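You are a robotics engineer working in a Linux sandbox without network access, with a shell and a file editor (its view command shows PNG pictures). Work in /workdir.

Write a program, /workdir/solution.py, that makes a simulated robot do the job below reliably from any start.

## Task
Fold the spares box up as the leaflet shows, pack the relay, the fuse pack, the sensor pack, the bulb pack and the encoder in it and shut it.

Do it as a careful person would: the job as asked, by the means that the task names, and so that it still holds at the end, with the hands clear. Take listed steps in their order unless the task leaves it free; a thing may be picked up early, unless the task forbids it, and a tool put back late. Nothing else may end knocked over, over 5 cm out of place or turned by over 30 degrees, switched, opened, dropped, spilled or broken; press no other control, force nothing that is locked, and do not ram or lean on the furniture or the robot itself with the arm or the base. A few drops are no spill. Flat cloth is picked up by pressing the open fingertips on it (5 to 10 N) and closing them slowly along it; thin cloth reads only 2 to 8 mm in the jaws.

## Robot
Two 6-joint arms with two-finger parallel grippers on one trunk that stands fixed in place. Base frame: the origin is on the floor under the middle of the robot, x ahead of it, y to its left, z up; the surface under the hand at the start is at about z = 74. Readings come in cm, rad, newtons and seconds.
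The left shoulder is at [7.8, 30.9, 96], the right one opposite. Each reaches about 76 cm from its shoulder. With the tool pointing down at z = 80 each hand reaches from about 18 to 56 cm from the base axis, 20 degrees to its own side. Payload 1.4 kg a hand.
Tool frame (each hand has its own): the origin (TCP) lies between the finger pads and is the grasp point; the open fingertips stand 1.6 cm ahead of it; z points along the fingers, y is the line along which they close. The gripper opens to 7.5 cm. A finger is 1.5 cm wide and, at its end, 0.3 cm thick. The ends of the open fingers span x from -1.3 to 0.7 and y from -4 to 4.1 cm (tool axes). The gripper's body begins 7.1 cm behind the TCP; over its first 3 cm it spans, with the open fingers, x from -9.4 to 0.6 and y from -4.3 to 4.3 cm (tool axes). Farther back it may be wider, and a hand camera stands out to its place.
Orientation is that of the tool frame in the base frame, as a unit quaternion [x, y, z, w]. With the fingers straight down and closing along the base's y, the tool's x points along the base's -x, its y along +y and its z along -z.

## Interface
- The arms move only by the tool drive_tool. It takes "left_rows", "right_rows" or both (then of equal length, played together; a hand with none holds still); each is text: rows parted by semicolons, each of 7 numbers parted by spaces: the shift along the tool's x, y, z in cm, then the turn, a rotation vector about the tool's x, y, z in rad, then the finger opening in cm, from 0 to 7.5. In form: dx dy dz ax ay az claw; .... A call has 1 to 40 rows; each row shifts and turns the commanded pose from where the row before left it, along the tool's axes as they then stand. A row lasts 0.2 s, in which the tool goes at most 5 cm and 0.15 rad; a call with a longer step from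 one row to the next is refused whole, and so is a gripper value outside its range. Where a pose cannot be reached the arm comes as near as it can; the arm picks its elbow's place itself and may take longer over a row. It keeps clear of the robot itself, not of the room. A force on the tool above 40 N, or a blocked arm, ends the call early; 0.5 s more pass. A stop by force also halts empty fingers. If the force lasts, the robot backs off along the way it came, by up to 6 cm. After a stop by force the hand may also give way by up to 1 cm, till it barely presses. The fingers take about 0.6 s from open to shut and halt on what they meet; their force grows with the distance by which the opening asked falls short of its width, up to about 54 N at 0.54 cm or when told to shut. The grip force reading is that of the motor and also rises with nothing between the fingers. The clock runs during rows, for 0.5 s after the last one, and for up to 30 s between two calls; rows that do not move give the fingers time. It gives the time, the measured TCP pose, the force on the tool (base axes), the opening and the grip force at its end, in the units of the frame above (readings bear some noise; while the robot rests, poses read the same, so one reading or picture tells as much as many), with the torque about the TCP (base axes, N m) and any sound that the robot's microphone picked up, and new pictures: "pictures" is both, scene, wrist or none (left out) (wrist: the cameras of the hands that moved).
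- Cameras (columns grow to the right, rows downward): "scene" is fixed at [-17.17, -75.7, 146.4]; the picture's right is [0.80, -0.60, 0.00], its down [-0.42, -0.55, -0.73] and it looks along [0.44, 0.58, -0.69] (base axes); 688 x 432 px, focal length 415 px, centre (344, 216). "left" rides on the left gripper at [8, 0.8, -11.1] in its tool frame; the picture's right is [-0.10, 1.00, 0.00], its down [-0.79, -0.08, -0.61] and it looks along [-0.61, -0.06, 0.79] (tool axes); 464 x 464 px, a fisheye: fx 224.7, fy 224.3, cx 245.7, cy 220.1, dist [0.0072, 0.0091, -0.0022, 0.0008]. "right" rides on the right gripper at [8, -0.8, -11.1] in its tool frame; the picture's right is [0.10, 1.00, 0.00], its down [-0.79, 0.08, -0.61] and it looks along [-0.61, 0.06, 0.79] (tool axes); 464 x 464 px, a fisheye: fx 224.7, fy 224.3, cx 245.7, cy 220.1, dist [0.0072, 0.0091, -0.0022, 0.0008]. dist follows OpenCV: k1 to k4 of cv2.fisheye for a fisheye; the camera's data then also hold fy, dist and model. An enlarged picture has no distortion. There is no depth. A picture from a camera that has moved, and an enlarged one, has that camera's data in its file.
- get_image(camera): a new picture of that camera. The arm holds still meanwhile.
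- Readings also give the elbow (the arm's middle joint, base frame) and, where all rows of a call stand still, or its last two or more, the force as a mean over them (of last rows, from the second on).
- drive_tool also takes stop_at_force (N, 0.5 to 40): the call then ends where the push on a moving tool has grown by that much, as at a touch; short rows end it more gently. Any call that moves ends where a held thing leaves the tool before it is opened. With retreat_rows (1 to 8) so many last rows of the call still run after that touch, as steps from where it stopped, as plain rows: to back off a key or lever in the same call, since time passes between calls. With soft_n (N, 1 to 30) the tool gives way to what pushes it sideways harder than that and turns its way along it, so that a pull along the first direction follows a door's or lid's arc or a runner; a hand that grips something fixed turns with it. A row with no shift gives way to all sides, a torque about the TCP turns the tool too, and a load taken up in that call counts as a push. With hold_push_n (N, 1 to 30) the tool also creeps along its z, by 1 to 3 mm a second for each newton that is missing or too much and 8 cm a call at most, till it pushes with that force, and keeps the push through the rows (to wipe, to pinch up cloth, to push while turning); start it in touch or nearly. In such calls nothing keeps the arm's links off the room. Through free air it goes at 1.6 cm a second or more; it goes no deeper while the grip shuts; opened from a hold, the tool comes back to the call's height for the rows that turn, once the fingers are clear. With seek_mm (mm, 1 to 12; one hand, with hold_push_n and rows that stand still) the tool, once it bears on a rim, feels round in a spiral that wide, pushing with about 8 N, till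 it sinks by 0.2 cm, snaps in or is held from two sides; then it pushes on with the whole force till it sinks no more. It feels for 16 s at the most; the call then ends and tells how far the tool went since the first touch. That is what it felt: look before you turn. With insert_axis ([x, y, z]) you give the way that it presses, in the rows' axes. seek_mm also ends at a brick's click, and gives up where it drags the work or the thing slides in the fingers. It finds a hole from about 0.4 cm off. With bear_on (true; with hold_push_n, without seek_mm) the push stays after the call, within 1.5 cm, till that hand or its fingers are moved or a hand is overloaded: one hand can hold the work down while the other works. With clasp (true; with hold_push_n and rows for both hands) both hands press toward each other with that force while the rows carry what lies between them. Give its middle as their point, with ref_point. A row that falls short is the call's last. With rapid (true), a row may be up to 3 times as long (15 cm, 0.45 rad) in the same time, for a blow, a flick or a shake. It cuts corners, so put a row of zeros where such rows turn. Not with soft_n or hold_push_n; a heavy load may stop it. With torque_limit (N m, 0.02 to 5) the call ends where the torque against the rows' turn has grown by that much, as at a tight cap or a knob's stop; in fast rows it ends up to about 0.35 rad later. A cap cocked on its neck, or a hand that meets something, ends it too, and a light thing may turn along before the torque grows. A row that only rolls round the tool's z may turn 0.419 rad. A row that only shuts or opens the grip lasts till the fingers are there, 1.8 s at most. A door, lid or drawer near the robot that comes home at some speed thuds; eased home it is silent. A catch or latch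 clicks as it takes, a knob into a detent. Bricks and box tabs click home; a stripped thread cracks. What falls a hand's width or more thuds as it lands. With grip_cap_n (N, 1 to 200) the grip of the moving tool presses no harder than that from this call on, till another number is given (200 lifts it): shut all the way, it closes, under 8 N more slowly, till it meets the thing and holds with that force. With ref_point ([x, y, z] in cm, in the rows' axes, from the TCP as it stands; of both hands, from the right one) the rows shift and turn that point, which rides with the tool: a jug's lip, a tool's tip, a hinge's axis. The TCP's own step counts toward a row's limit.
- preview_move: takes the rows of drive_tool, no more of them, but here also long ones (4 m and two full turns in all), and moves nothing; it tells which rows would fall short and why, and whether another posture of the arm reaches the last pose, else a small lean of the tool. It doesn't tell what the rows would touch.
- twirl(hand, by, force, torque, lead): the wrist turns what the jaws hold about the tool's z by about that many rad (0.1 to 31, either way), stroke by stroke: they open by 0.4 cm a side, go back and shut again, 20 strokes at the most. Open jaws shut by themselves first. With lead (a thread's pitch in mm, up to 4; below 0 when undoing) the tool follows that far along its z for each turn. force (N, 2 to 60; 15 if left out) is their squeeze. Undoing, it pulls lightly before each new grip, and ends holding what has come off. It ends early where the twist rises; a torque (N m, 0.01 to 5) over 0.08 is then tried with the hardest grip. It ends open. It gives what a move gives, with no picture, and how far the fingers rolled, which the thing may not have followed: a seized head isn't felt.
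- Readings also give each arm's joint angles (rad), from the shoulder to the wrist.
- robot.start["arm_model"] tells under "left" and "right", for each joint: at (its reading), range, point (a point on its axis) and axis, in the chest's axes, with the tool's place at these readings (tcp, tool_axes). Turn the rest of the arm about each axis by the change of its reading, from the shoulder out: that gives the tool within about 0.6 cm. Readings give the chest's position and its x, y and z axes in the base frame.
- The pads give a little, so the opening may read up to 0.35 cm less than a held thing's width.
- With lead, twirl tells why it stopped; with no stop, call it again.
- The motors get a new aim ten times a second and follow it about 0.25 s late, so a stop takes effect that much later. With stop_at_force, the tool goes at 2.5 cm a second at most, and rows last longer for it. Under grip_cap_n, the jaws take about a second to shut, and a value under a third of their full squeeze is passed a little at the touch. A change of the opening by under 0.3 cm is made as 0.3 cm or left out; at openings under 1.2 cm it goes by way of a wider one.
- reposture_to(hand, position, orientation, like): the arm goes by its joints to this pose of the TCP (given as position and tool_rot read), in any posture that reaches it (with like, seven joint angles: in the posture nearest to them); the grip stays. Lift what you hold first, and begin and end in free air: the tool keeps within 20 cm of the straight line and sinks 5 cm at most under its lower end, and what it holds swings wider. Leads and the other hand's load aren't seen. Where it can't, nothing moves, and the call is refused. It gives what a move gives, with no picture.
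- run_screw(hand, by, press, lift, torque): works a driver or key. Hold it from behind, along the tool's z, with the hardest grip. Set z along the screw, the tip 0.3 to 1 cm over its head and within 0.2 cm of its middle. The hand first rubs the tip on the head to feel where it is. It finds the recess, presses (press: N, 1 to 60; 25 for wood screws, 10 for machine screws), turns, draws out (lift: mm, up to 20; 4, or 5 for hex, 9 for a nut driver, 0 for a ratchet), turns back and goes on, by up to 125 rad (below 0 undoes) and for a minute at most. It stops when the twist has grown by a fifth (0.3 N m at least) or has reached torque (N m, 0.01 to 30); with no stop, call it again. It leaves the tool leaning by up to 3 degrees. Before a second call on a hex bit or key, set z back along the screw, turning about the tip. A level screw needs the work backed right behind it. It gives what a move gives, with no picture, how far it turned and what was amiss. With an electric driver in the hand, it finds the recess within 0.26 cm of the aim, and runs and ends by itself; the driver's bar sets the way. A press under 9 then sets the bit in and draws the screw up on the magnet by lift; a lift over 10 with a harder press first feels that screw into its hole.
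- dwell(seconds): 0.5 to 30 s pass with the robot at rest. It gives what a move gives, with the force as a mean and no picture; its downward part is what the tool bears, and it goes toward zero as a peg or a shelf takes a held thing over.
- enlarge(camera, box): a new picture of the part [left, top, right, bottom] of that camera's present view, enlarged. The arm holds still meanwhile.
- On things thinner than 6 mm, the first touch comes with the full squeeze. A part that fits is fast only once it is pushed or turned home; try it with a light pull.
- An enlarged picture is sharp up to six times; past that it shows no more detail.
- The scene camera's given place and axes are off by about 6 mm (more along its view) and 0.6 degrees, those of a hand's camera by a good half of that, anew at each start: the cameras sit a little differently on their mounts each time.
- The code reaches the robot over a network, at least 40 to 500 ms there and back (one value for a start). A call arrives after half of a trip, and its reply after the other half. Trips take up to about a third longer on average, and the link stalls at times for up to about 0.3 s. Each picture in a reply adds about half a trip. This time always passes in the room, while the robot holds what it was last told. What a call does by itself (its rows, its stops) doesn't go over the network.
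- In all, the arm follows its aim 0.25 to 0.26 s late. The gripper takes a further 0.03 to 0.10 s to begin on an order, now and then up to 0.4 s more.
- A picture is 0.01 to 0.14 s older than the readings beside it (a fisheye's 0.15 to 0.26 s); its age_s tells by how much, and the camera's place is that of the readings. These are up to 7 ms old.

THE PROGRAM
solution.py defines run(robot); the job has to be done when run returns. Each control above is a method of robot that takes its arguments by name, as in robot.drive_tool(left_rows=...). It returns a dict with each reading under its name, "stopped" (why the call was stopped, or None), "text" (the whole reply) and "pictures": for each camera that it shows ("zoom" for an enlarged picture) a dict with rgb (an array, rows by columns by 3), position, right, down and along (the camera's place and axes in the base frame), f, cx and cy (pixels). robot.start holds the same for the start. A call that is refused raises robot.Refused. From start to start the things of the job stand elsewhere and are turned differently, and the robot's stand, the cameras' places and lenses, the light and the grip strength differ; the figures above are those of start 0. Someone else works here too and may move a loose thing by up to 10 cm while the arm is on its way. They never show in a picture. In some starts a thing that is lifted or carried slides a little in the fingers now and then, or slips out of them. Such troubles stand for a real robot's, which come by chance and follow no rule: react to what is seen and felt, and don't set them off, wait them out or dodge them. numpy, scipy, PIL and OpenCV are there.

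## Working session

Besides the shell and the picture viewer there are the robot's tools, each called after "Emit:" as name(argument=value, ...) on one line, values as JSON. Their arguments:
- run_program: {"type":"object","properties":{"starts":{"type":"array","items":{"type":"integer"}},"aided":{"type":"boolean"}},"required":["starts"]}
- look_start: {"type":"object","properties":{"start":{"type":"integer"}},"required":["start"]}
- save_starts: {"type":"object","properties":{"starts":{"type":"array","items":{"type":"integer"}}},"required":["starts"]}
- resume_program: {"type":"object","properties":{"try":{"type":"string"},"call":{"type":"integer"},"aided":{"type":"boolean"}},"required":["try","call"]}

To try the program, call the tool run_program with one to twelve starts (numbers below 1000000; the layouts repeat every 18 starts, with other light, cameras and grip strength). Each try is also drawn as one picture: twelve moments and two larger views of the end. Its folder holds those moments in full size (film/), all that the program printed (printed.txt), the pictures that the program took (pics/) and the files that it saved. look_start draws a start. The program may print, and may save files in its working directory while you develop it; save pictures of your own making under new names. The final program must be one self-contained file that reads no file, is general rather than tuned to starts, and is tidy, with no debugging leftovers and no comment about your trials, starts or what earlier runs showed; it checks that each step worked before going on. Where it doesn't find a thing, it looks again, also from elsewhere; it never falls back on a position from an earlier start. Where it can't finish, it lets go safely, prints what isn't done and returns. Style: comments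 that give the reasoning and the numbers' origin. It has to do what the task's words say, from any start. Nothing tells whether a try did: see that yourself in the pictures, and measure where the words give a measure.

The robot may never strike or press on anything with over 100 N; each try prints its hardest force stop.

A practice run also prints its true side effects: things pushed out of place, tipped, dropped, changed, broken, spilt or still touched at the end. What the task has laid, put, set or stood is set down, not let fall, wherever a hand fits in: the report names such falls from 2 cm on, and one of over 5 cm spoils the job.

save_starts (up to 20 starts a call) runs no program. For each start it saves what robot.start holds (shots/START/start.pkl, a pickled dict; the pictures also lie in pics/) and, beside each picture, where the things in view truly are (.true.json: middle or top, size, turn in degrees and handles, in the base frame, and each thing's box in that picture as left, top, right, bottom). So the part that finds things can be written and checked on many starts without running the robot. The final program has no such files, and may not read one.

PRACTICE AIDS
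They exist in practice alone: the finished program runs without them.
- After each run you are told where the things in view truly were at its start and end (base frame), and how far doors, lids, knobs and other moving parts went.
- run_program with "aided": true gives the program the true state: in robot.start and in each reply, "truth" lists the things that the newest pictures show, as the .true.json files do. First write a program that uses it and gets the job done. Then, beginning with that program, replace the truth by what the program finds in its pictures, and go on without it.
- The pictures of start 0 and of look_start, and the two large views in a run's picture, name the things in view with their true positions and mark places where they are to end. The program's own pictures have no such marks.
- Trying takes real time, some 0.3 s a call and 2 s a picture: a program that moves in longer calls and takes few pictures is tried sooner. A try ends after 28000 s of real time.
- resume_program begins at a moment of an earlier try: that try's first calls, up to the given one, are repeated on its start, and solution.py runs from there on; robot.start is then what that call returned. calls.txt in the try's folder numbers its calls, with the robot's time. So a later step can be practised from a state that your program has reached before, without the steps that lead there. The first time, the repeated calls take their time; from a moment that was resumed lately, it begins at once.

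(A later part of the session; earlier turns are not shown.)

```bash
cd /workdir && cat src/e_room.py src/f_hands.py
```

```text
# ---------------------------------------------------------------------------------------------------- the items
# Length, width and height, measured on pictures. The encoder is round.
SIZES = {"relay": (3.6, 2.8, 2.2), "fuse pack": (5.5, 3, 1.8), "sensor pack": (6.6, 3, 2.2), "bulb pack": (4.8, 3.4, 2),
         "encoder": (3.8, 3.8, 2.4)}


class Item:
    """A thing to pack; T is the pose of the middle of its foot."""

    def __init__(self, name, T=None):
        self.name, self.T, self.size = name, T, np.array(SIZES[name])
        self.bother = 1.2              # what a plan pays for having to carry this item out of its way
        grid = np.array(list(itertools.product(np.linspace(-1, 1, 7), np.linspace(-1, 1, 5), (0, 1, 2))))
        if name == "encoder":
            grid[:, :2] /= np.maximum(norm(grid[:, :2]), 1)[:, None]
        self.points = grid * self.size / 2

    def cloud(self):
        return apply(self.T, self.points)


def likeness(view, name):
    """Where the picture has this item's own colour, and how much each pixel speaks for the item (1) or for the table
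    or card round it (-1). The packs have white labels; the encoder is dark grey, with glare and white print."""
    warm, green = view.warm, view.green
    colours = {"relay": (warm > .2) & (green > -.09), "fuse pack": (warm > .1) & (green < -.07),
               "sensor pack": warm < -.26, "bulb pack": green > .06}
    coloured = np.any(list(colours.values()), 0)
    # Shadows leave some half of the light round them. Where two colours meet, a thin band may look like table or card.
    level = view.light / (cv2.medianBlur(np.clip(view.light, 1, 255).astype(np.uint8), 61))
    ground = sum(cv2.morphologyEx(np.uint8(mask & ~coloured & (level > .48)), cv2.MORPH_OPEN, np.ones((4, 4)))
                 for mask in (warm < -.08, warm > .045)) > 0
    own = colours.get(name, ~ground & ~coloured) & ~view.blind
    return own, (np.where(ground, -1, own | ~coloured & (name != "relay")) * ~view.blind).astype(np.float32)


def spot(view, name, wanted):
    """The places, among those that `wanted` allows, where the picture shows the item, with how well: up to 2 if the
    item's outline is full of it and has only table or card round it."""
    own, fits = likeness(view, name)
    item, cell, half = Item(name), .12, 70
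    count, _, stats, middles = cv2.connectedComponentsWithStats(cv2.morphologyEx(own.astype(np.uint8), cv2.MORPH_CLOSE, np.ones((5, 5))))
    patch = np.stack([*np.meshgrid(*[cell * np.arange(-half, half + 1)] * 2), np.zeros((2 * half + 1,) * 2)], -1)
    found = []
    for k in range(1, count):
        ray = view.ray(middles[k])
        seed = view.at_height(ray, TABLE + item.size[2] / 2) - item.size[2] / 2 * Z
        scale = view.focal[0] / norm(seed - view.T[:3, 3])
        share = stats[k, cv2.CC_STAT_AREA] / scale ** 2 / item.size[:2].prod()
        if ray[2] > -.35 or scale < 3 or not (.4 if name in ("relay", "encoder") else .06) < share < 2.2 or not wanted(seed):
            continue
        # The picture and the item's outline are both cast on the table, where a shift is all that is left to find.
        middle = view.at_height(ray, TABLE)
        px, best = view.pixel(middle + patch), (-np.inf,)
        seen = sample(fits, px)
        for yaws in ([0],) if name == "encoder" else (np.arange(0, 180, 12), np.arange(-8, 9, 2)):
            for yaw in yaws + (best[1] if len(best) > 1 else 0) * np.ones(1):
                cast = view.at_height(unit(apply(pose(turn(Z, yaw), seed), item.points) - view.T[:3, 3]), TABLE)
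                shape = filled((101, 101), [cv2.convexHull(((cast - middle)[:, :2] / cell + 50).astype(np.float32))])
                ring = cv2.dilate(shape, np.ones((11, 11))) - shape
                score = cv2.matchTemplate(seen, shape / shape.sum() - ring / ring.sum(), cv2.TM_CCORR)
                _, top, _, (x, y) = cv2.minMaxLoc(score)
                if top > best[0]:
                    best = (top, yaw, x, y, shape)
        quality, yaw, x, y, shape = best
        tint = (sample(own.astype(np.float32), px)[y:y + 101, x:x + 101] * shape).sum() / shape.sum()
        if quality > 1 and tint > (.45 if name in ("relay", "encoder") else .08):
            found.append((quality, scale, pose(turn(Z, yaw), seed + cell * np.array([x + 50 - half, y + 50 - half, 0]))))
    return found


def find_item(views, name, wanted, least):
    """The place that most pictures agree on, as the nearest of them shows it; None if none fits better than `least`."""
    found = [f for view in views for f in spot(view, name, wanted) if f[0] > least]
    if not found:
        return None
    places = np.array([T[:3, 3] for _, _, T in found])
    near = cdist(places, places) < 2.5
    group = near[(near @ [quality + .1 - least for quality, _, _ in found]).argmax()]
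    return max(itertools.compress(found, group), key=lambda f: f[1] * (f[0] - 1))[2]


# ---------------------------------------------------------------------------------------------------- the room
def to_platform(points):
    """Distance to the plate that carries the arms (up to x = 15.5, z from 78 to 88.5), less the 1 cm that the robot
    itself keeps from it."""
    return np.hypot(np.maximum(points[..., 0] - 15.5, 0), np.maximum(abs(points[..., 2] - 83.25) - 5.25, 0)) - 1


class Room:
    """What stands on the table and has to stay. Only a cell that has shown the table's blue, or lay under the blank or
    an item, counts as free."""

    def __init__(self, views, blank, items=()):
        blue, white, seen = (np.zeros(GRID.shape[:2]) for _ in range(3))
        for v in views:
            px = v.pixel(GRID)
            # Far off, a pixel covers more than a cell, and small errors of the camera's angle count for much.
            valid = (sample(np.float32(~v.blind), px) > .9) & (norm(GRID - v.T[:3, 3]) < (65 if v.lens else 200))
            warm = sample(v.warm, px)
            blue += valid * (warm < -.08) * (warm > -.24) * (abs(sample(v.green, px)) < .04) * (1 if v.lens else .6)
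            white += valid * (abs(warm) < .05) * (sample(v.light, px) > 140)
            seen += valid
        under = np.max([_inside(k, apply(inv(blank.base), GRID)) for k in range(len(NAMES))], 0) > -.7
        bare = ndimage.binary_opening(blue > np.clip(.3 * seen, np.minimum(1.5, .5 * seen), None), np.ones((3, 3)))
        patch, _ = ndimage.label(bare | under)
        bare &= patch == lookup(patch, blank.base[:3, 3])
        top = filled(bare.shape, [cv2.boxPoints(cv2.minAreaRect(np.argwhere(bare)[:, ::-1]))])
        self.inland = CELL * (ndimage.distance_transform_edt(top) - ndimage.distance_transform_edt(1 - top))
        for item in items:                 # seen aslant, an item hides some 2 cm of table behind it
            under |= cKDTree(item.cloud()).query(GRID, distance_upper_bound=3)[0] < 2.2
        self.things = ndimage.binary_opening((self.inland > 1.5) & ~bare & ~under, np.ones((3, 3)))
        # The leaflets are the only tall things: white from most sides, and far wider than any label.
        tall = ndimage.binary_opening(self.things & (white > .4 * seen), np.ones((7, 7)))
        tall = ndimage.binary_dilation(tall, iterations=16, mask=self.things)
        self.to_things, self.to_tall = (CELL * ndimage.distance_transform_edt(~mask) for mask in (self.things, tall))

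    def gap(self, points):
        """Distance from points to the robot's own platform or the nearest thing on the table. All but the leaflets
        are taken to be 5 cm high, as the memory modules in their tray are."""
        return np.min([to_platform(points), lookup(self.to_tall, points),
                       np.hypot(lookup(self.to_things, points), np.maximum(points[..., 2] - TABLE - 5, 0))], 0)


# ---------------------------------------------------------------------------------------------------- moving
# Where an idle hand waits (joint angles): folded up high on its own side, pointing down and away from the work.
PARKED = {"left": np.array([.5, -.2, 1.7, 1.2, 0, 0]), "right": np.array([-.9, -.2, 1.7, 1.2, 0, 0])}
NOTHING = np.zeros((0, 3))


class Hands:
    """Drives the arms, by aims for their joints, and keeps them off the room, the box, the items and each other."""

    def __init__(self, robot):
        self.robot, self.now = robot, dict(robot.start)
        self.arm = {h: Arm(robot.start, h) for h in HANDS}
        self.aim = {h: self.joints(h) for h in HANDS}
        self.claw = {h: OPEN for h in HANDS}
        self.bias = {h: np.zeros(6) for h in HANDS}      # how far the joints rest short of their aims
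        self.adrift = set(HANDS)                         # hands whose aim is known only roughly, as after a stop
        self.room = self.box = self.carrier = None       # `carrier` is the hand that has an item, if one has
        self.loose, self.clicks = [], 0                  # the items that lie about, and the clicks heard

    def call(self, name, **arguments):
        try:
            self.now.update(getattr(self.robot, name)(**arguments))
        except self.robot.Refused as refusal:
            raise Failed("the robot refused a move (%s)" % refusal) from None
        self.clicks += self.now["text"].count("click")

    def joints(self, h):
        return self.arm[h].joints(self.now[h + "_joint angles"])

    def pose(self, h):
        return self.arm[h].true_pose(self.joints(h))

    def opening(self, h):
        return self.now[h + "_opening"]

    def litter(self, but=None):
        return np.vstack([NOTHING] + [item.cloud() for item in self.loose if item is not but])

    def play(self, h, postures, claws=None, lead=0, step=4.0, still=0, repairs=2, pictures="none", **options):
        """Goes through the postures, with the aim `lead` beyond each, by at most `step` cm a row, and stays for `still`
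        rows more. Returns why the robot stopped short, if it did."""
        arm, aims = self.arm[h], np.reshape(postures + lead, (-1, 6))
        claws = np.broadcast_to(np.clip(self.claw[h] if claws is None else claws, 0, OPEN), len(aims))
        path = [np.r_[self.aim[h], self.claw[h]]]
        for goal in np.c_[np.clip(aims, arm.low + .02, arm.high - .02), claws]:
            T = arm.read_pose(np.linspace(path[-1], goal, 11)[:, :6])
            D = inv(T[:-1]) @ T[1:]
            count = 10 * max(norm(D[:, :3, 3]).max() / step, norm(rotvec(D[:, :3, :3])).max() / min(.14, step * .06))
            path += list(np.linspace(path[-1], goal, int(count) + 2)[1:])
        path = np.array(path + path[-1:] * still)
        for first in range(0, len(path) - 1, 40):
            part = path[first:first + 41]
            T = arm.read_pose(part[:, :6])
            D = inv(T[:-1]) @ T[1:]
            rows = ";".join(" ".join("%.6f" % v for v in row) for row in np.c_[D[:, :3, 3], rotvec(D[:, :3, :3]), part[1:, 6]])
            self.call("drive_tool", **{h + "_rows": rows}, **options, pictures=pictures if first + 41 >= len(path) else "none")
            self.aim[h], self.claw[h], why = part[-1, :6], part[-1, 6], self.now["stopped"]
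            if why:
                row = re.search(r"row (\d+)", why)
                rest = path[first + min(int(row[1]) if row else 40, len(part) - 1):]
                self.stopped(h, rest[0, 6], repairs)
                # The robot also stops whenever card that pressed on the pads comes free, as it does in folding.
                if "held thing" in why and self.carrier != h and repairs:
                    return self.play(h, rest[:, :6], rest[:, 6], step=step, repairs=repairs - 1, pictures=pictures, **options)
                return why
            if "out of reach" in self.now["text"]:
                self.aim[h] = self.joints(h) + np.broadcast_to(lead, aims.shape)[-1]
                self.adrift.add(h)
                return "out of reach"
        return None

    def stopped(self, h, claw, repairs):
        """After a stop the robot aims both hands where they stand, so one that holds the box down needs its push anew."""
        other, aim = OTHER[h], self.aim[OTHER[h]]
        self.aim, self.claw[h], self.adrift = {k: self.joints(k) for k in HANDS}, claw, set(HANDS)
        if repairs and norm(aim - self.aim[other]) > .1:
            self.play(other, aim, step=1.2, repairs=0)

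    def follow(self, h, poses, claws=None, push=None, **options):
        """Goes through true tool poses. `push` is (force, point of the tool) for the hand to bear on something."""
        q = self.arm[h].solve(np.asarray(poses))
        return self.play(h, q, claws, self.bias[h] + (self.arm[h].give(q, *push) if push else 0), **options)

    def settle(self, h, T, claw=None, within=.25, **options):
        """Goes straight to T in free air, and aims off by what sag and friction leave, till the fingertips are there."""
        here = self.pose(h)
        stopped = self.follow(h, blend(here, T, np.linspace(0, 1, int(norm(T[:3, 3] - here[:3, 3]) / 2.5) + 2)[1:]), claw, **options)
        for _ in range(2):
            if stopped or norm(apply(self.pose(h), TIP) - apply(T, TIP)) < within:
                break
            self.bias[h] = np.clip(self.bias[h] + self.arm[h].solve(T) - self.joints(h), -.06, .06)
            stopped = self.follow(h, T)
        if stopped:
            raise Failed("the %s hand did not get to the work (%s)" % (h, stopped))

    def resync(self, h):
        """Rows are steps from the robot's own aim, so in free air that aim is set anew wherever it may differ from ours."""
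        if h in self.adrift:
            aim = self.joints(h)
            try:
                self.call("reposture_to", hand=h, position=self.now[h + "_position"], orientation=self.now[h + "_tool_rot"],
                          like=self.now[h + "_joint angles"])
            except Failed:                 # refused right beside the robot's own body; the rough aim will do to get away
                return
            self.aim[h] = aim
            self.adrift.discard(h)

    def wait(self, seconds):
        self.call("dwell", seconds=seconds)

    def clearance(self, h, q, opening, cloud, other=None, tips=True):
        """The least gap (cm) between the arm at each posture and the table, the room, `cloud` and the other arm at the
        posture `other`. Without `tips`, the fingers' ends may touch the table."""
        c, r = self.arm[h].balls(q, opening)
        counts = np.where(tips | (np.arange(len(r)) >= TIPS), 0, np.inf)
        gap = np.minimum(self.room.gap(c), c[..., 2] - TABLE + counts)
        if len(cloud):
            gap = np.minimum(gap, cKDTree(cloud).query(c, distance_upper_bound=15)[0])
        if other is not None:
            c2, r2 = self.arm[OTHER[h]].balls(other, self.claw[OTHER[h]])
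            gap = np.minimum(gap, (cdist(c.reshape(-1, 3), c2) - r2).min(-1).reshape(gap.shape) - 1)
        return (gap - r).min(-1)

    def route(self, h, goal, claw):
        """A way through the joints' space, straight if that is free, else by way of two postures; and whether it will do."""
        arm, start, cloud = self.arm[h], self.joints(h), np.vstack([self.box.cloud(), self.litter()])
        gap = lambda q: self.clearance(h, q, max(claw, self.opening(h)), cloud, self.joints(OTHER[h]))
        ends, tips = gap(np.array([start, goal])), apply(arm.read_pose(np.array([start, goal])), TIP)
        length = lambda a, b: norm((a - b) * [2, 2, 1.5, 1, 1, .5])

        def short(a, b):
            # Near its ends a way can't be freer than they are; from there it should gain room quickly, up to 3 cm,
            # or 5 cm for an item, which stands out of the fingers.
            q = np.linspace(a, b, 24)
            wanted = (ends + .2 * norm(apply(arm.read_pose(q), TIP)[..., None, :] - tips)).min(-1)
            return np.maximum(np.minimum(wanted, 5 if self.carrier == h else 3) - gap(q) - .3, 0).max(0)

        if ends[1] < -.5 or not short(start, goal):
            return [goal], ends[1] >= -.5
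        # The postures to choose from: those straight over the two ends, and some drawn by lot round them and between.
        over = arm.solve(np.array([raised(arm.true_pose(q), up) for q in (start, goal) for up in (0, 4, 9, 15)]))
        seeds = np.vstack([over, np.linspace(over[2], over[6], 5), [np.r_[q[0], PARKED[h][1:5], q[5]] for q in (start, goal)]])
        via = np.vstack([seeds, *(seeds + np.random.default_rng(0).normal(size=(10, *seeds.shape)) * [.2, .2, .3, .3, .2, .3])])
        via = np.clip(via, np.r_[arm.low[:2], .5, arm.low[3:]] + .08, arm.high - .08)
        first, last = short(start + 0 * via, via), short(via, goal + 0 * via)
        total = (length(start, via) + 6 * first)[:, None] + length(via[:, None], via) + (length(via, goal) + 6 * last)
        for ranks in np.split(np.argsort(total, axis=None)[:2000], [40, 300]):
            i, j = np.unravel_index(ranks, total.shape)
            between = short(via[i], via[j])
            k = (total[i, j] + 6 * between).argmin()
            worst = max(first[i[k]], between[k], last[j[k]])
            if between[k] < .5:
                break
        if worst >= 1.7: print("    route", h, "worst %.1f" % worst, ends, start, goal, self.joints(OTHER[h]))  # dbg
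        return [via[i[k]], via[j[k]], goal], worst < 1.7

    def travel(self, h, goal, claw=None, alone=False, **options):
        """Takes the hand through free air to these joint angles. Unless `alone`, the other hand may be sent away."""
        claw = self.claw[h] if claw is None else claw
        for _ in range(2):
            self.resync(h)
            way, free = self.route(h, goal, claw)
            if not free and not alone:
                self.park(OTHER[h], alone=True)
                way, free = self.route(h, goal, claw)
            if not free:
                raise Failed("there is no free way for the %s hand" % h)
            if self.play(h, np.array(way), claw, self.bias[h], step=4.8, **options) not in (None, "out of reach"):
                raise Failed("the %s hand was stopped on its way" % h)
            if norm(self.joints(h) - goal) < .15:
                return
            self.adrift.add(h)
        raise Failed("the %s hand did not get to its place" % h)

    def park(self, h, alone=False):
        if norm(self.joints(h) - PARKED[h]) > .2:
            self.travel(h, PARKED[h], alone=alone)

    def withdraw(self):
        """From wherever a step broke off, each hand stops pushing, sets down what it carries, lets go and draws back."""
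        for h in HANDS:
            if self.carrier == h and self.opening(h) > 1:
                T = self.pose(h)
                self.follow(h, raised(T, TABLE + .6 - apply(T, TIP)[2]), step=1, stop_at_force=10)
            if self.carrier == h or self.clearance(h, self.joints(h), self.opening(h), np.vstack([self.box.cloud(), self.litter()])) < 1.5:
                self.play(h, self.joints(h), lead=self.bias[h], step=2)
                self.play(h, self.aim[h], self.opening(h) + 2.5, still=2)
                back = self.pose(h) @ pose(p=-3 * Z)
                q = self.arm[h].solve(np.array([raised(back, up) for up in (0, 4, 8)]))
                self.play(h, np.vstack([self.joints(h), q[self.arm[h].room(q) > -5]]), lead=self.bias[h], step=2)
        self.carrier = None

    def retire(self):
        """Leaves both hands empty and, as far as they can get there, parked."""
        for move in (self.withdraw, lambda: self.park("left"), lambda: self.park("right")) if self.room else ():
            try:
                move()
            except Failed as failure:
                print("The hands may not be clear: %s." % failure)

    def picture(self, camera):
        """A hand's picture is up to 0.26 s older than the readings, so it is taken after a row of rest."""
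        if camera in HANDS:
            self.play(camera, self.aim[camera], pictures="wrist")
        if camera not in HANDS or self.now["stopped"]:
            self.call("get_image", camera=camera)
        picture = self.now["pictures"][camera]
        balls = [self.arm[h].balls(self.joints(h), self.opening(h)) for h in HANDS]
        return View(picture, self.arm[camera].camera(self.joints(camera)) if camera in HANDS else camera_pose(picture),
                    np.vstack([c for c, _ in balls]), np.concatenate([r + (.5 if h == camera else 2) for h, (_, r) in zip(HANDS, balls)]))

    def viewpoints(self, h, points, near, far, count=4000):
        """Postures at which the hand's camera is `near` to `far` cm from these points, and how many of them it sees."""
        arm, random = self.arm[h], np.random.default_rng(0)
        along = unit(np.c_[random.uniform(-1.3, 1.3, (count, 2)), -np.ones(count)])
        R = frame(along, random.normal(size=(count, 3)))
        eye = points.mean(0) - along * random.uniform(near, far, (count, 1))
        # The fingers hide the picture's lower middle, so the points are put 12 degrees above its centre.
        q = arm.solve(pose(R @ turn(X, -12), eye) @ inv(arm.mount))
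        q = q[arm.room(q) > 10]
        q = q[self.clearance(h, q, OPEN, self.box.cloud(), PARKED[OTHER[h]]) > 5] if len(q) else q
        d = unit(apply(inv(arm.camera(q))[:, None], points))
        return q, ((abs(d[..., :2]).max(-1) < sin(50)) & (d[..., 2] > .4) & (d[..., 1] < .35)).mean(1)

    def vantage(self, points, eye, used=()):
        """Takes a camera to where it sees the points from near `eye`, but not from where it has been `used` already.
        Returns its hand."""
        choices = []
        for h in HANDS:
            q, share = self.viewpoints(h, points, 20, 38)
            eyes = self.arm[h].camera(q)[:, :3, 3]
            cost = norm(eyes - eye) / 5 + 6 * (1 - share) + .5 * norm(q - self.joints(h)) + sum(5 * (norm(eyes - e) < 9) for e in used)
            choices += [(cost.min(), h, q[cost.argmin()])] if len(q) else []
        if not choices:
            return None
        _, h, q = min(choices, key=lambda choice: choice[0])
        self.park(OTHER[h])
        self.travel(h, q, OPEN)
        return h
```

```bash
cd /workdir && cat src/g_survey.py src/h_ways.py
```

```text
# ---------------------------------------------------------------------------------------------------- the survey
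STIFF = np.full(len(NAMES), .01)       # a spread for creases that are known to be flat


def calibrate(arms, blank, shots):
    """Fits both arms' calibrations and the flat blank's place to the edge points of all shots (hand, joints, view,
    points). Returns the blank."""
    def misses(x):
        arms["left"].cal, arms["right"].cal = x[:48].reshape(2, 24) * Arm.SPREAD
        base = blank.moved(*x[48:]).base
        pixels = [((view.pixel(apply(base, flat), arms[h].camera(q)) - seen) * n).sum(1) for h, q, view, (_, flat, n, seen) in shots]
        # As in refine(), a point counts as good to 2 pixels. The blank may shift by some 2 cm against the scene's picture.
        return np.r_[np.concatenate(pixels) / 2, x[:48], x[48:] / [2, 2, 4]]

    x = least_squares(misses, np.r_[arms["left"].cal / Arm.SPREAD, arms["right"].cal / Arm.SPREAD, 0, 0, 0], max_nfev=6).x
    misses(x)
    for h, q, view, _ in shots:
        view.T = arms[h].camera(q)
    return blank.moved(*x[48:])


def overview(hands):
    """The scene's picture, and the blank as it shows it. If the blank is hidden, the hands move up and aside first."""
    for _ in range(2):
        views = [hands.picture(camera) for camera in ("scene", *HANDS)]
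        blank, score = find_blank(views)
        if score > 300:                    # a quarter of the blank's 1200 square cm
            return views[0], refine(views[0], search(views[0], blank, 3, {}), 1, STIFF)[0].flat()
        for h in HANDS:
            hands.resync(h)
            hands.play(h, PARKED[h])
    raise Failed("the blank is not in sight")


def tour(hands, h, scene, shots):
    """Adds to the shots the blank as this hand sees it from eight postures that are as unlike each other as can be.
    The left hand looks at the blank's front half, which is nearer to it."""
    hands.park(OTHER[h])
    chart = RIM[::10] if h == "right" else RIM[::10] * (1, .6, 1)
    places, share = hands.viewpoints(h, apply(hands.box.base, chart) + (h == "left") * 10 * Y, 24, 45, 8000)
    places = places[share >= min(.8, np.sort(share)[-30:].min(initial=1))]
    chosen = list(places[:1])
    for _ in range(min(7, len(places) - 1)):
        chosen.append(places[norm((places[:, None] - chosen) * [2, 2, 2, 1.5, 1.5, 1]).min(1).argmax()])
    for q in sorted(chosen, key=lambda q: q[5]):
        try:
            hands.travel(h, q)
        except Failed:                     # the other postures will do
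            continue
        view = hands.picture(h)
        _, points, bad = refine(view, search(view, hands.box, 4, {}), 3, STIFF, (20, 12, 8, 5, 3))
        if points and len(points[0]) > 60 + bad:
            shots.append((h, hands.joints(h), view, points))
            hands.box = calibrate(hands.arm, hands.box, shots)
            hands.room = Room([scene] + [shot[2] for shot in shots], hands.box)


def survey(hands):
    """Finds the blank, and uses it as a chart on which each arm learns where its hand truly is: the motors' readings
    are off by up to 6 degrees. The same pictures give the map of the table. Returns those pictures."""
    for _ in range(3):
        for arm in hands.arm.values():
            arm.cal = np.zeros(24)
        scene, blank = overview(hands)
        hands.box, hands.room, shots = blank, Room([scene], blank), []
        for h in ("right", "left"):
            tour(hands, h, scene, shots)
        # The chart is good only if nobody has moved it meanwhile.
        fits = [refine(view, search(view, blank, 10, {}), .05, STIFF) for view in (scene, hands.picture("scene"))]
        moved = (all(points and len(points[0]) > 60 + bad for _, points, bad in fits) and
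                 norm(apply(fits[0][0].base, RIM) - apply(fits[1][0].base, RIM)).mean() > 1.5)
        if not moved and min(sum(shot[0] == h for shot in shots) for h in HANDS) >= 4:
            return [scene] + [shot[2] for shot in shots]
        hands.park("left")
    raise Failed("the hands' cameras can't make out the blank")


# ---------------------------------------------------------------------------------------------------- ways to work
SIDES = ["right side", "left side"]
FRONT = ["front", "top", "inner", "right tab", "left tab"]
ROLLED = FRONT + ["right front ear", "left front ear"]
END = TIP - .3 * X                     # the middle of the shut fingers' end, which is 1.5 by 0.6 cm


class Way:
    """One way to do a step: the hand, and its key poses and openings in the frame of the box or item. The hand has to
    keep off the box but for the panels in `ignores`. It bears with `force`, or with `least` if it can't do more, on
    the points in `stands`, which need the table under them."""
    cost, force, least, stands, ignores = 0.0, 0.0, 0.0, np.zeros((1, 3)), []
    sweeps = []                        # angles that the creases pass, at which the box must not meet the hand that holds it
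    shared = None                      # how many of the key poses that hand stays for, if not for all


def combinations(kind, *fixed, **choices):
    """A way for each combination of the choices, which also serves as its key."""
    ways = []
    for values in itertools.product(*choices.values()):
        ways.append(kind(*fixed, **dict(zip(choices, values))))
        ways[-1].key = (kind.__name__, *values)
    return ways


def bearing(deg):
    """Unit vectors in a crease's frame, at these angles up from the flat panel."""
    return np.stack([cos(deg), 0 * cos(deg), sin(deg)], -1)


def strip(wall, top, up, bend, out):
    """The point `out` cm along the panel beyond a wall and its top, with the wall at `up` and the rest bent by `bend`."""
    return wall * bearing(up) + top * bearing(up + bend / 2) + out * bearing(up + bend)


class Astride(Way):
    """A hand astride a crease, `station` cm from its middle, closing across it. `sign` says which way round the hand
    is, and `lean` how far it leans along the crease. The crease's frame has x out along the flat panel and z up."""
    CHOICES = dict(hand=HANDS, sign=[1, -1], lean=[-30, -15, 0, 15, 30])

    def __init__(self, name, hand, station, sign, lean):
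        self.name, self.hand, self.sign, self.lean, self.cost = name, hand, sign, lean, abs(lean) / 30
        k = NAMES.index(name)
        out, along = np.cross(Z, AXIS[k]), station + 22 * ("wing" in name)
        self.frame = pose(np.column_stack([out, np.cross(Z, out), Z]), PIVOT[k] + abs(AXIS[k]) * along)

    def finger(self, opening, side):
        """The tip of the outer (1) or inner (-1) finger, in the tool frame."""
        return TIP + np.asarray(side * self.sign * opening / 2)[..., None] * Y

    def at(self, tilt, opening, x, z, side=-1):
        """The pose with that finger's tip at (x, z) of the crease's frame. A positive tilt raises the outer finger."""
        R = turn(Y, -np.asarray(tilt, float)) @ turn(X, self.lean) @ frame(-Z, self.sign * Y)
        place = np.asarray(x)[..., None] * X + (np.asarray(z)[..., None] + .5 * abs(sin(self.lean))) * Z
        return self.frame @ placed(R, place, self.finger(np.asarray(opening, float), side))


class Fold(Astride):
    """One finger pins the card inside the crease, the other works the flap from outside, up to a tilt of `tilt`.
    The two creases of the front wall's top bend as one."""
    force, least = 26.0, 20.0          # with less, the flap levers the pinned panel off the table
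    GAP = .6                           # between the outer pad and the flap's edge, for the hand to come down
    HOOKS = 27                         # the angle from which the flap's edge slides up a closing pad (friction 0.5)

    def __init__(self, box, name, hand, station, sign, lean, tilt):
        super().__init__(name, hand, station, sign, lean)
        self.creases, outer = ("top,inner", "inner") if name == "top" else (name, name)
        x = np.arange(3, 6, .02)
        self.length = x[_inside(NAMES.index(outer), apply(self.frame, x[:, None] * X)) > 0].max()
        self.angle, self.tilt = box[self.creases], tilt
        self.inset = min(5.6, OPEN - self.GAP - self.length * max(cos(self.angle), 0))
        self.cost += (49 - tilt) / 15 if self.angle < self.HOOKS else abs(42 - tilt) / 15
        # The last pose is for a look at the flap's inner face: from straight above, a standing flap is seen edge-on.
        self.openings = np.array([OPEN, OPEN, 3, OPEN, OPEN])
        self.poses = self.at([-2, -2, tilt, tilt, tilt / 2], self.openings, -self.inset, [max(self.length * sin(self.angle), 2) + 2.5, .15, .15, .15, 7])
        self.stands = apply(self.frame, [[-self.inset, 0, 0], [0, 0, 0]])
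        self.ignores = list(itertools.compress(NAMES, CARRIES[NAMES.index(name)]))


class Hold(Astride):
    """A grip on both faces of a standing wall, `height` cm up: to draw the box over the table, or to hold it down
    with that wall upright."""

    def __init__(self, name, hand, station, sign, lean, force=0.0, height=2.2):
        super().__init__(name, hand, station, sign, lean)
        self.openings, self.force, self.least = np.array([5, 5, 0]), force, .6 * force
        self.poses = self.at(0, 0, np.array([.8, .8, 0]) if name != "front" else -.34, np.array([6.5, height, height]))
        self.ignores, self.stands = ROLLED if name == "front" else [name], apply(self.frame, [[-1, 0, 0]]) * (force > 0)


class Press(Way):
    """Shut fingers that press on a spot by the lowest corner of their end, to pin the box while the other hand works.
    They lean out from the arm's foot and to one side, and are rolled from the middle of the wrist's range."""
    CHOICES = dict(hand=HANDS, lean=[-15, 0, 15, 30, 42], side=[-32, -16, 0, 16, 32], roll=[-90, -45, 0, 45, 90])

    def __init__(self, arms, base, force, spot, hand, lean, side, roll):
        self.hand, self.force, self.least, self.stands, self.openings = hand, force, .6 * force, np.array([spot]), np.zeros(2)
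        self.ignores = ROLLED if spot[2] > 1 else []
        self.out = base[:3, :3].T @ unit((apply(base, spot) - arms[hand].foot) * [1, 1, 0])
        R = turn(self.out, side) @ turn(np.cross(self.out, Z), lean) @ frame(-Z, -self.out) @ turn(Z, roll)
        self.point = END - np.clip(8 * R[2], -1, 1) * [.75, .3, 0]
        self.poses = placed(R, self.stands + [[0, 0, 6], [0, 0, 0]], self.point)
        # The nearer to the box's middle, the less the box tends to turn about the fingers.
        self.cost = norm(self.stands[0]) / 8 + np.hypot(lean, side) / 40


class Seat(Way):
    """Shut fingers press on the top of the rolled wall, with the 1.5 cm of their ends across it."""
    force, least, ignores = 24.0, 18.0, ROLLED

    def __init__(self, hand, station, sign, lean):
        self.hand, self.stands, self.openings, self.cost = hand, np.array([[station, -7.7, 4.95]]), np.zeros(2), abs(lean) / 20
        self.poses = placed(turn(Y, lean) @ frame(-Z, sign * Y), self.stands + [[0, 0, 5], [0, 0, 0]], END)


class Poke(Way):
    """Shut fingers push an ear round while the other hand holds the box. They lean back so that only their tips
    touch it, low down: a push at its top would tip the side wall in and jam the ear on the card under it, or later
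    bend the wall out. `facing` is the angle from the push to the tool's x at first; the hand follows a share of the turn.
    Where room is short it starts with only a `part` of its lean, since the first degrees take little force."""
    CHOICES = dict(hand=HANDS, facing=range(-150, 181, 30), share=[1, .66, .33, 0], part=[1, .35])
    RADIUS, HEIGHT = 4.3, 1.7

    def __init__(self, box, name, hand, facing, share, part):
        self.name, self.hand, self.ignores = name, hand, [name]
        side = PARENT[NAMES.index(name)]
        mirror = np.r_[np.sign(OUTLINE[NAMES.index(name)].mean(0)), 1]
        way = lambda deg: (cos(deg)[:, None] * Y - sin(deg)[:, None] * X) * mirror
        self.angles = e = np.arange(-27, 142, 3.0)
        ahead, off = way(e + 90), facing + (share - 1) * e
        # Over their last 3.2 cm the fingers widen by 1.3 cm on their backs and by 1.9 cm on the side of the tool's -x.
        lean = 5 + atan(np.hypot(1.3 * sin(off), 1.9 * np.minimum(cos(off), 0)), 3.2)
        R = turn(np.cross(ahead, Z), lean * np.interp(e, [0, 33], [part, 1])) @ frame(-Z, way(e + 90 + off))
        clear = CARD / 2 + np.hypot(.75 * cos(off), .3 * sin(off))
        tips = [9.65, 7.82, self.HEIGHT] * mirror + self.RADIUS * way(e) - clear[:, None] * ahead
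        # On a side wall that leans out, the ear rises as it turns in; tips that got under it would lever the wall down.
        leaning = about(PIVOT[side], AXIS[side], np.clip(box.angles[side], 72, 90) - 92)
        self.path, self.ahead = placed(R, apply(leaning, tips), END), rotate(leaning, ahead)
        self.claws, self.points = 0 * e, np.tile(END, (len(e), 1))
        self.pushes = np.interp(e, [-8, 15, 141], [0, 1, 2.5])[:, None] * self.ahead
        keys = self.path[np.searchsorted(e, [-27, 0, 30, 63, 100, 141])]
        self.poses = np.concatenate([raised(keys[:1], 6), keys, raised(keys[3:4], 6)])
        self.openings, self.cost = np.zeros(len(self.poses)), lean.mean() / 25 + 1.5 * (1 - part)


class Roll(Astride):
    """A fingertip gets under the raised edge of the front strip, pushes it up till the wall stands, and bends the inner
    wall over and down. The other finger then meets it from outside the front wall."""
    WALL, TOP, INNER, OVERLAP = 4.79, .68, 4.67, 1.47
    ignores, sweeps = FRONT, [{"front": 90, "top": half, "inner": half} for half in (15, 30, 45, 60)]

    def __init__(self, box, hand, station, sign, lean, tilt):
        super().__init__("front", hand, station, sign, lean)
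        first, rise = np.clip(box["top,inner"], 0, 150), np.arange(np.clip(box["front"] - 6, 0, 84), 90, 3)
        self.angles = bend = np.r_[first + 0 * rise, np.linspace(first, 180, int((180 - first) / 3) + 1)]
        up, self.bent = np.r_[rise, np.full(len(bend) - len(rise), 90)], len(rise)
        # The edge rides on the finger's back, which is 22 degrees steeper than the finger, till the strip is steeper still.
        edge, back = strip(self.WALL, self.TOP, up, bend, self.INNER), 112 + tilt
        tips = edge - self.OVERLAP * bearing(np.maximum(up + bend, back)) + .3 * bearing(np.maximum(up + np.minimum(bend, 120), back) - 90)
        tips[:, 2] = np.maximum(tips[:, 2], .35)
        tilts = np.maximum(np.interp(bend, [0, 60, 90, 160], [tilt, max(tilt, -42), -30, 0]) + up - 90, tilt)
        # The outer fingertip stays 1 cm below the front wall's top, and off the wall unless it is needed to push it up.
        claws = np.maximum((np.where(up < 90, .15, 1) - (tips * bearing(up - 90)).sum(1)) / np.maximum(sin(up - tilts), .3),
                           ((tips * bearing(up)).sum(1) - 3.8) / np.maximum(-cos(up - tilts), .1))
        self.claws = np.clip(claws, 0, np.where(bend > 90, OPEN, np.clip((tips[:, 2] - 2.5) / sin(-tilt), 0, OPEN)))
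        self.path, self.points = self.at(tilts, self.claws, tips[:, 0], tips[:, 2]), self.finger(self.claws, -1)
        self.ahead = rotate(self.frame, bearing(up + bend + 90))
        # While the edge rides on the finger, friction lifts it, and that needs a push along the strip.
        rising = (np.interp(up + bend, [first, first + 9], [-.5, 1.5])[:, None] * bearing(up + bend + 90) -
                  np.interp(up + bend, [back, back + 25], [4, 0])[:, None] * bearing(up + bend / 2))
        inward, down = (np.interp(bend, [0, 15, 45, 90, 135, 180], f) for f in ([1.5, 3.5, 2.5, 0, -2, -4], [0, 0, 1, 5, 6, 3]))
        self.pushes = rotate(self.frame, np.where(up[:, None] < 90, rising, -np.c_[inward, 0 * bend, down]))
        start = tips[0] + 1.5 * bearing(max(up[0] + first, 90) - 90)
        claw, now = min(self.claws[0] + 2.5 * (first > 60), OPEN), strip(self.WALL, self.TOP, box["front"], first, self.INNER)
        entry = self.at(tilts[0], claw, max(now[0] + 2, start[0]), np.array([max(now[2], start[2], 3) + 3, start[2]]))
        keys = np.r_[0, self.bent // 2, np.linspace(self.bent, len(bend) - 1, 5).astype(int)]
        self.poses = np.concatenate([entry, self.path[keys], self.at([10], 0, -.34, 1.8)])
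        self.openings, self.cost = np.r_[claw, claw, self.claws[keys], 0], self.cost + (50 + tilt) / 20


class Raise(Hold):
    """A grip on the lid's flap or one of its wings, which swings the lid and the back wall up as one piece."""
    ANGLE = 56

    def __init__(self, box, name, hand, station, sign, lean):
        super().__init__(name, hand, station, sign, lean)
        swing = lambda deg: about(PIVOT[NAMES.index("back")], X, deg)
        self.angles = np.arange(self.ANGLE, min(box["back"], 40), -1.5)[::-1]
        self.path, self.claws, self.points = swing(self.angles) @ self.poses[2], 0 * self.angles, np.tile(TIP, (len(self.angles), 1))
        # A slight pull along the lid keeps its own crease straight.
        self.ahead, self.pushes = rotate(swing(self.angles), Z), rotate(swing(self.angles), [0, 2, 3])
        self.rest = swing(.6 * (self.ANGLE - 14)) @ self.poses[2]
        self.poses = np.concatenate([inv(box.base) @ box.panels()[NAMES.index("lid")] @ self.poses, self.path[[len(self.path) // 2, -1]]])
        self.openings = np.r_[self.openings, 0, 0]


class Shut(Astride):
    """The outer finger gets under the raised lid, pushes it up and bends it over the box. From ALONE degrees on, its
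    push holds the box down by itself. The flap, whose crease can't be set beyond 90 degrees, would land on the front
    wall at LANDS degrees, so from NEAR on the inner finger stands before it, ready to tuck it in."""
    WALL, LID, LEVER, ALONE, NEAR, LANDS = 4.84, 15.32, 10.5, 51, 69, 77
    ignores, shared, sweeps = NAMES, 7, [{"back": 90, "lid": lid} for lid in (20, 32, 44, ALONE + 3)]

    def __init__(self, box, hand, station, sign, lean, tilt):
        super().__init__("back", hand, station, sign, lean)
        first, rise = np.clip(box["lid"], 0, self.ALONE - 3), np.arange(np.clip(box["back"], 0, 84) - 3, 90, 3)
        self.angles = bend = np.r_[first + 0 * rise, np.arange(90, first, -1.5)[::-1]]
        up, self.bent = np.r_[rise, np.full(len(bend) - len(rise), 90)], len(rise)
        edge, slope = strip(self.WALL, 0, up, bend, self.LID), up + bend
        # The lid's edge rides on the finger's pad till the lid is the steeper of the two.
        inset = np.interp(slope, [50, 90], [2.2, self.LID - self.LEVER])
        self.tips = edge - inset[:, None] * bearing(np.maximum(slope, 90 + tilt)) + .2 * bearing(slope - 90)
        tilts = np.where(up < 90, tilt, np.interp(bend, [0, 35, 50, 75, 84], [tilt, max(tilt, -34), -20, -5, -10]))
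        self.claws = np.full(len(bend), OPEN)
        self.path, self.points = self.at(tilts, OPEN, self.tips[:, 0], self.tips[:, 2], 1), self.finger(self.claws, 1)
        self.ahead = rotate(self.frame, bearing(slope + 90))
        self.pushes = 2 * self.ahead
        last = [self.tuck(self.NEAR, OPEN), self.tuck(self.LANDS, 5), self.path[-1]]
        if box["back,lid"] > 90 + self.ALONE + 8:          # a lid that has stayed this far down is met from above
            self.shared, self.poses = 0, np.array([raised(last[0], 8), *last])
        else:
            entry = raised(self.path[:1], -.5) @ pose(p=[[0, 0, -9], [0, 0, -2]])
            self.poses = np.array([*entry, *self.path[np.r_[0, self.bent // 2, self.bent, np.searchsorted(bend, [33, self.ALONE])]], *last])
        self.openings = np.r_[np.full(len(self.poses) - 2, OPEN), 5, OPEN]
        self.cost += (50 + tilt) / 20

    def tuck(self, lid, opening):
        """The outer finger on the lid at this angle, and the hand tilted so that the inner one just clears the front wall."""
        x, _, z = self.tips[np.searchsorted(self.angles, lid)]
        return self.at(min(lid - 60, 14), opening, x, z, 1)


class Carry(Way):
    """A grip on an item, across its width or its length, with `spare` cm more opening than it needs. The hand leans
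    only about the line along which it closes, so that both fingertips stay equally low, 0.45 cm over the table."""
    stands = NOTHING

    def __init__(self, item, hand, lengthwise, lean, spare):
        self.hand, self.width, self.cost = hand, item.size[1 - lengthwise], abs(lean) / 30 + lengthwise + (3 - spare) / 2
        heights = .45 + .75 * abs(sin(lean)) + .8 * cos(lean) + np.array([7.5, 3, 0])
        self.poses = placed(turn(Z, 90 * lengthwise) @ turn(Y, lean) @ frame(-Z, X), np.outer(heights, Z), END - .8 * Z)
        self.openings = np.full(3, min(self.width + spare, OPEN))


class Rake(Press):
    """Shut fingers press on an item that no grip can get at, and slide it by `shift`."""
    CHOICES = dict(hand=HANDS, lean=[0, 25, 45, 54, 62], side=[-32, -16, 0, 16, 32], roll=[-90, -45, 0, 45, 90])

    def __init__(self, arms, item, shift, **slant):
        super().__init__(arms, item.T, 6.0, (0, 0, item.size[2]), **slant)
        self.shift, self.ignores = shift, []
        self.poses, self.openings = np.concatenate([self.poses, pose(p=self.shift) @ self.poses[::-1]]), np.zeros(4)
        self.stands = np.array([1.4 * self.shift])
```

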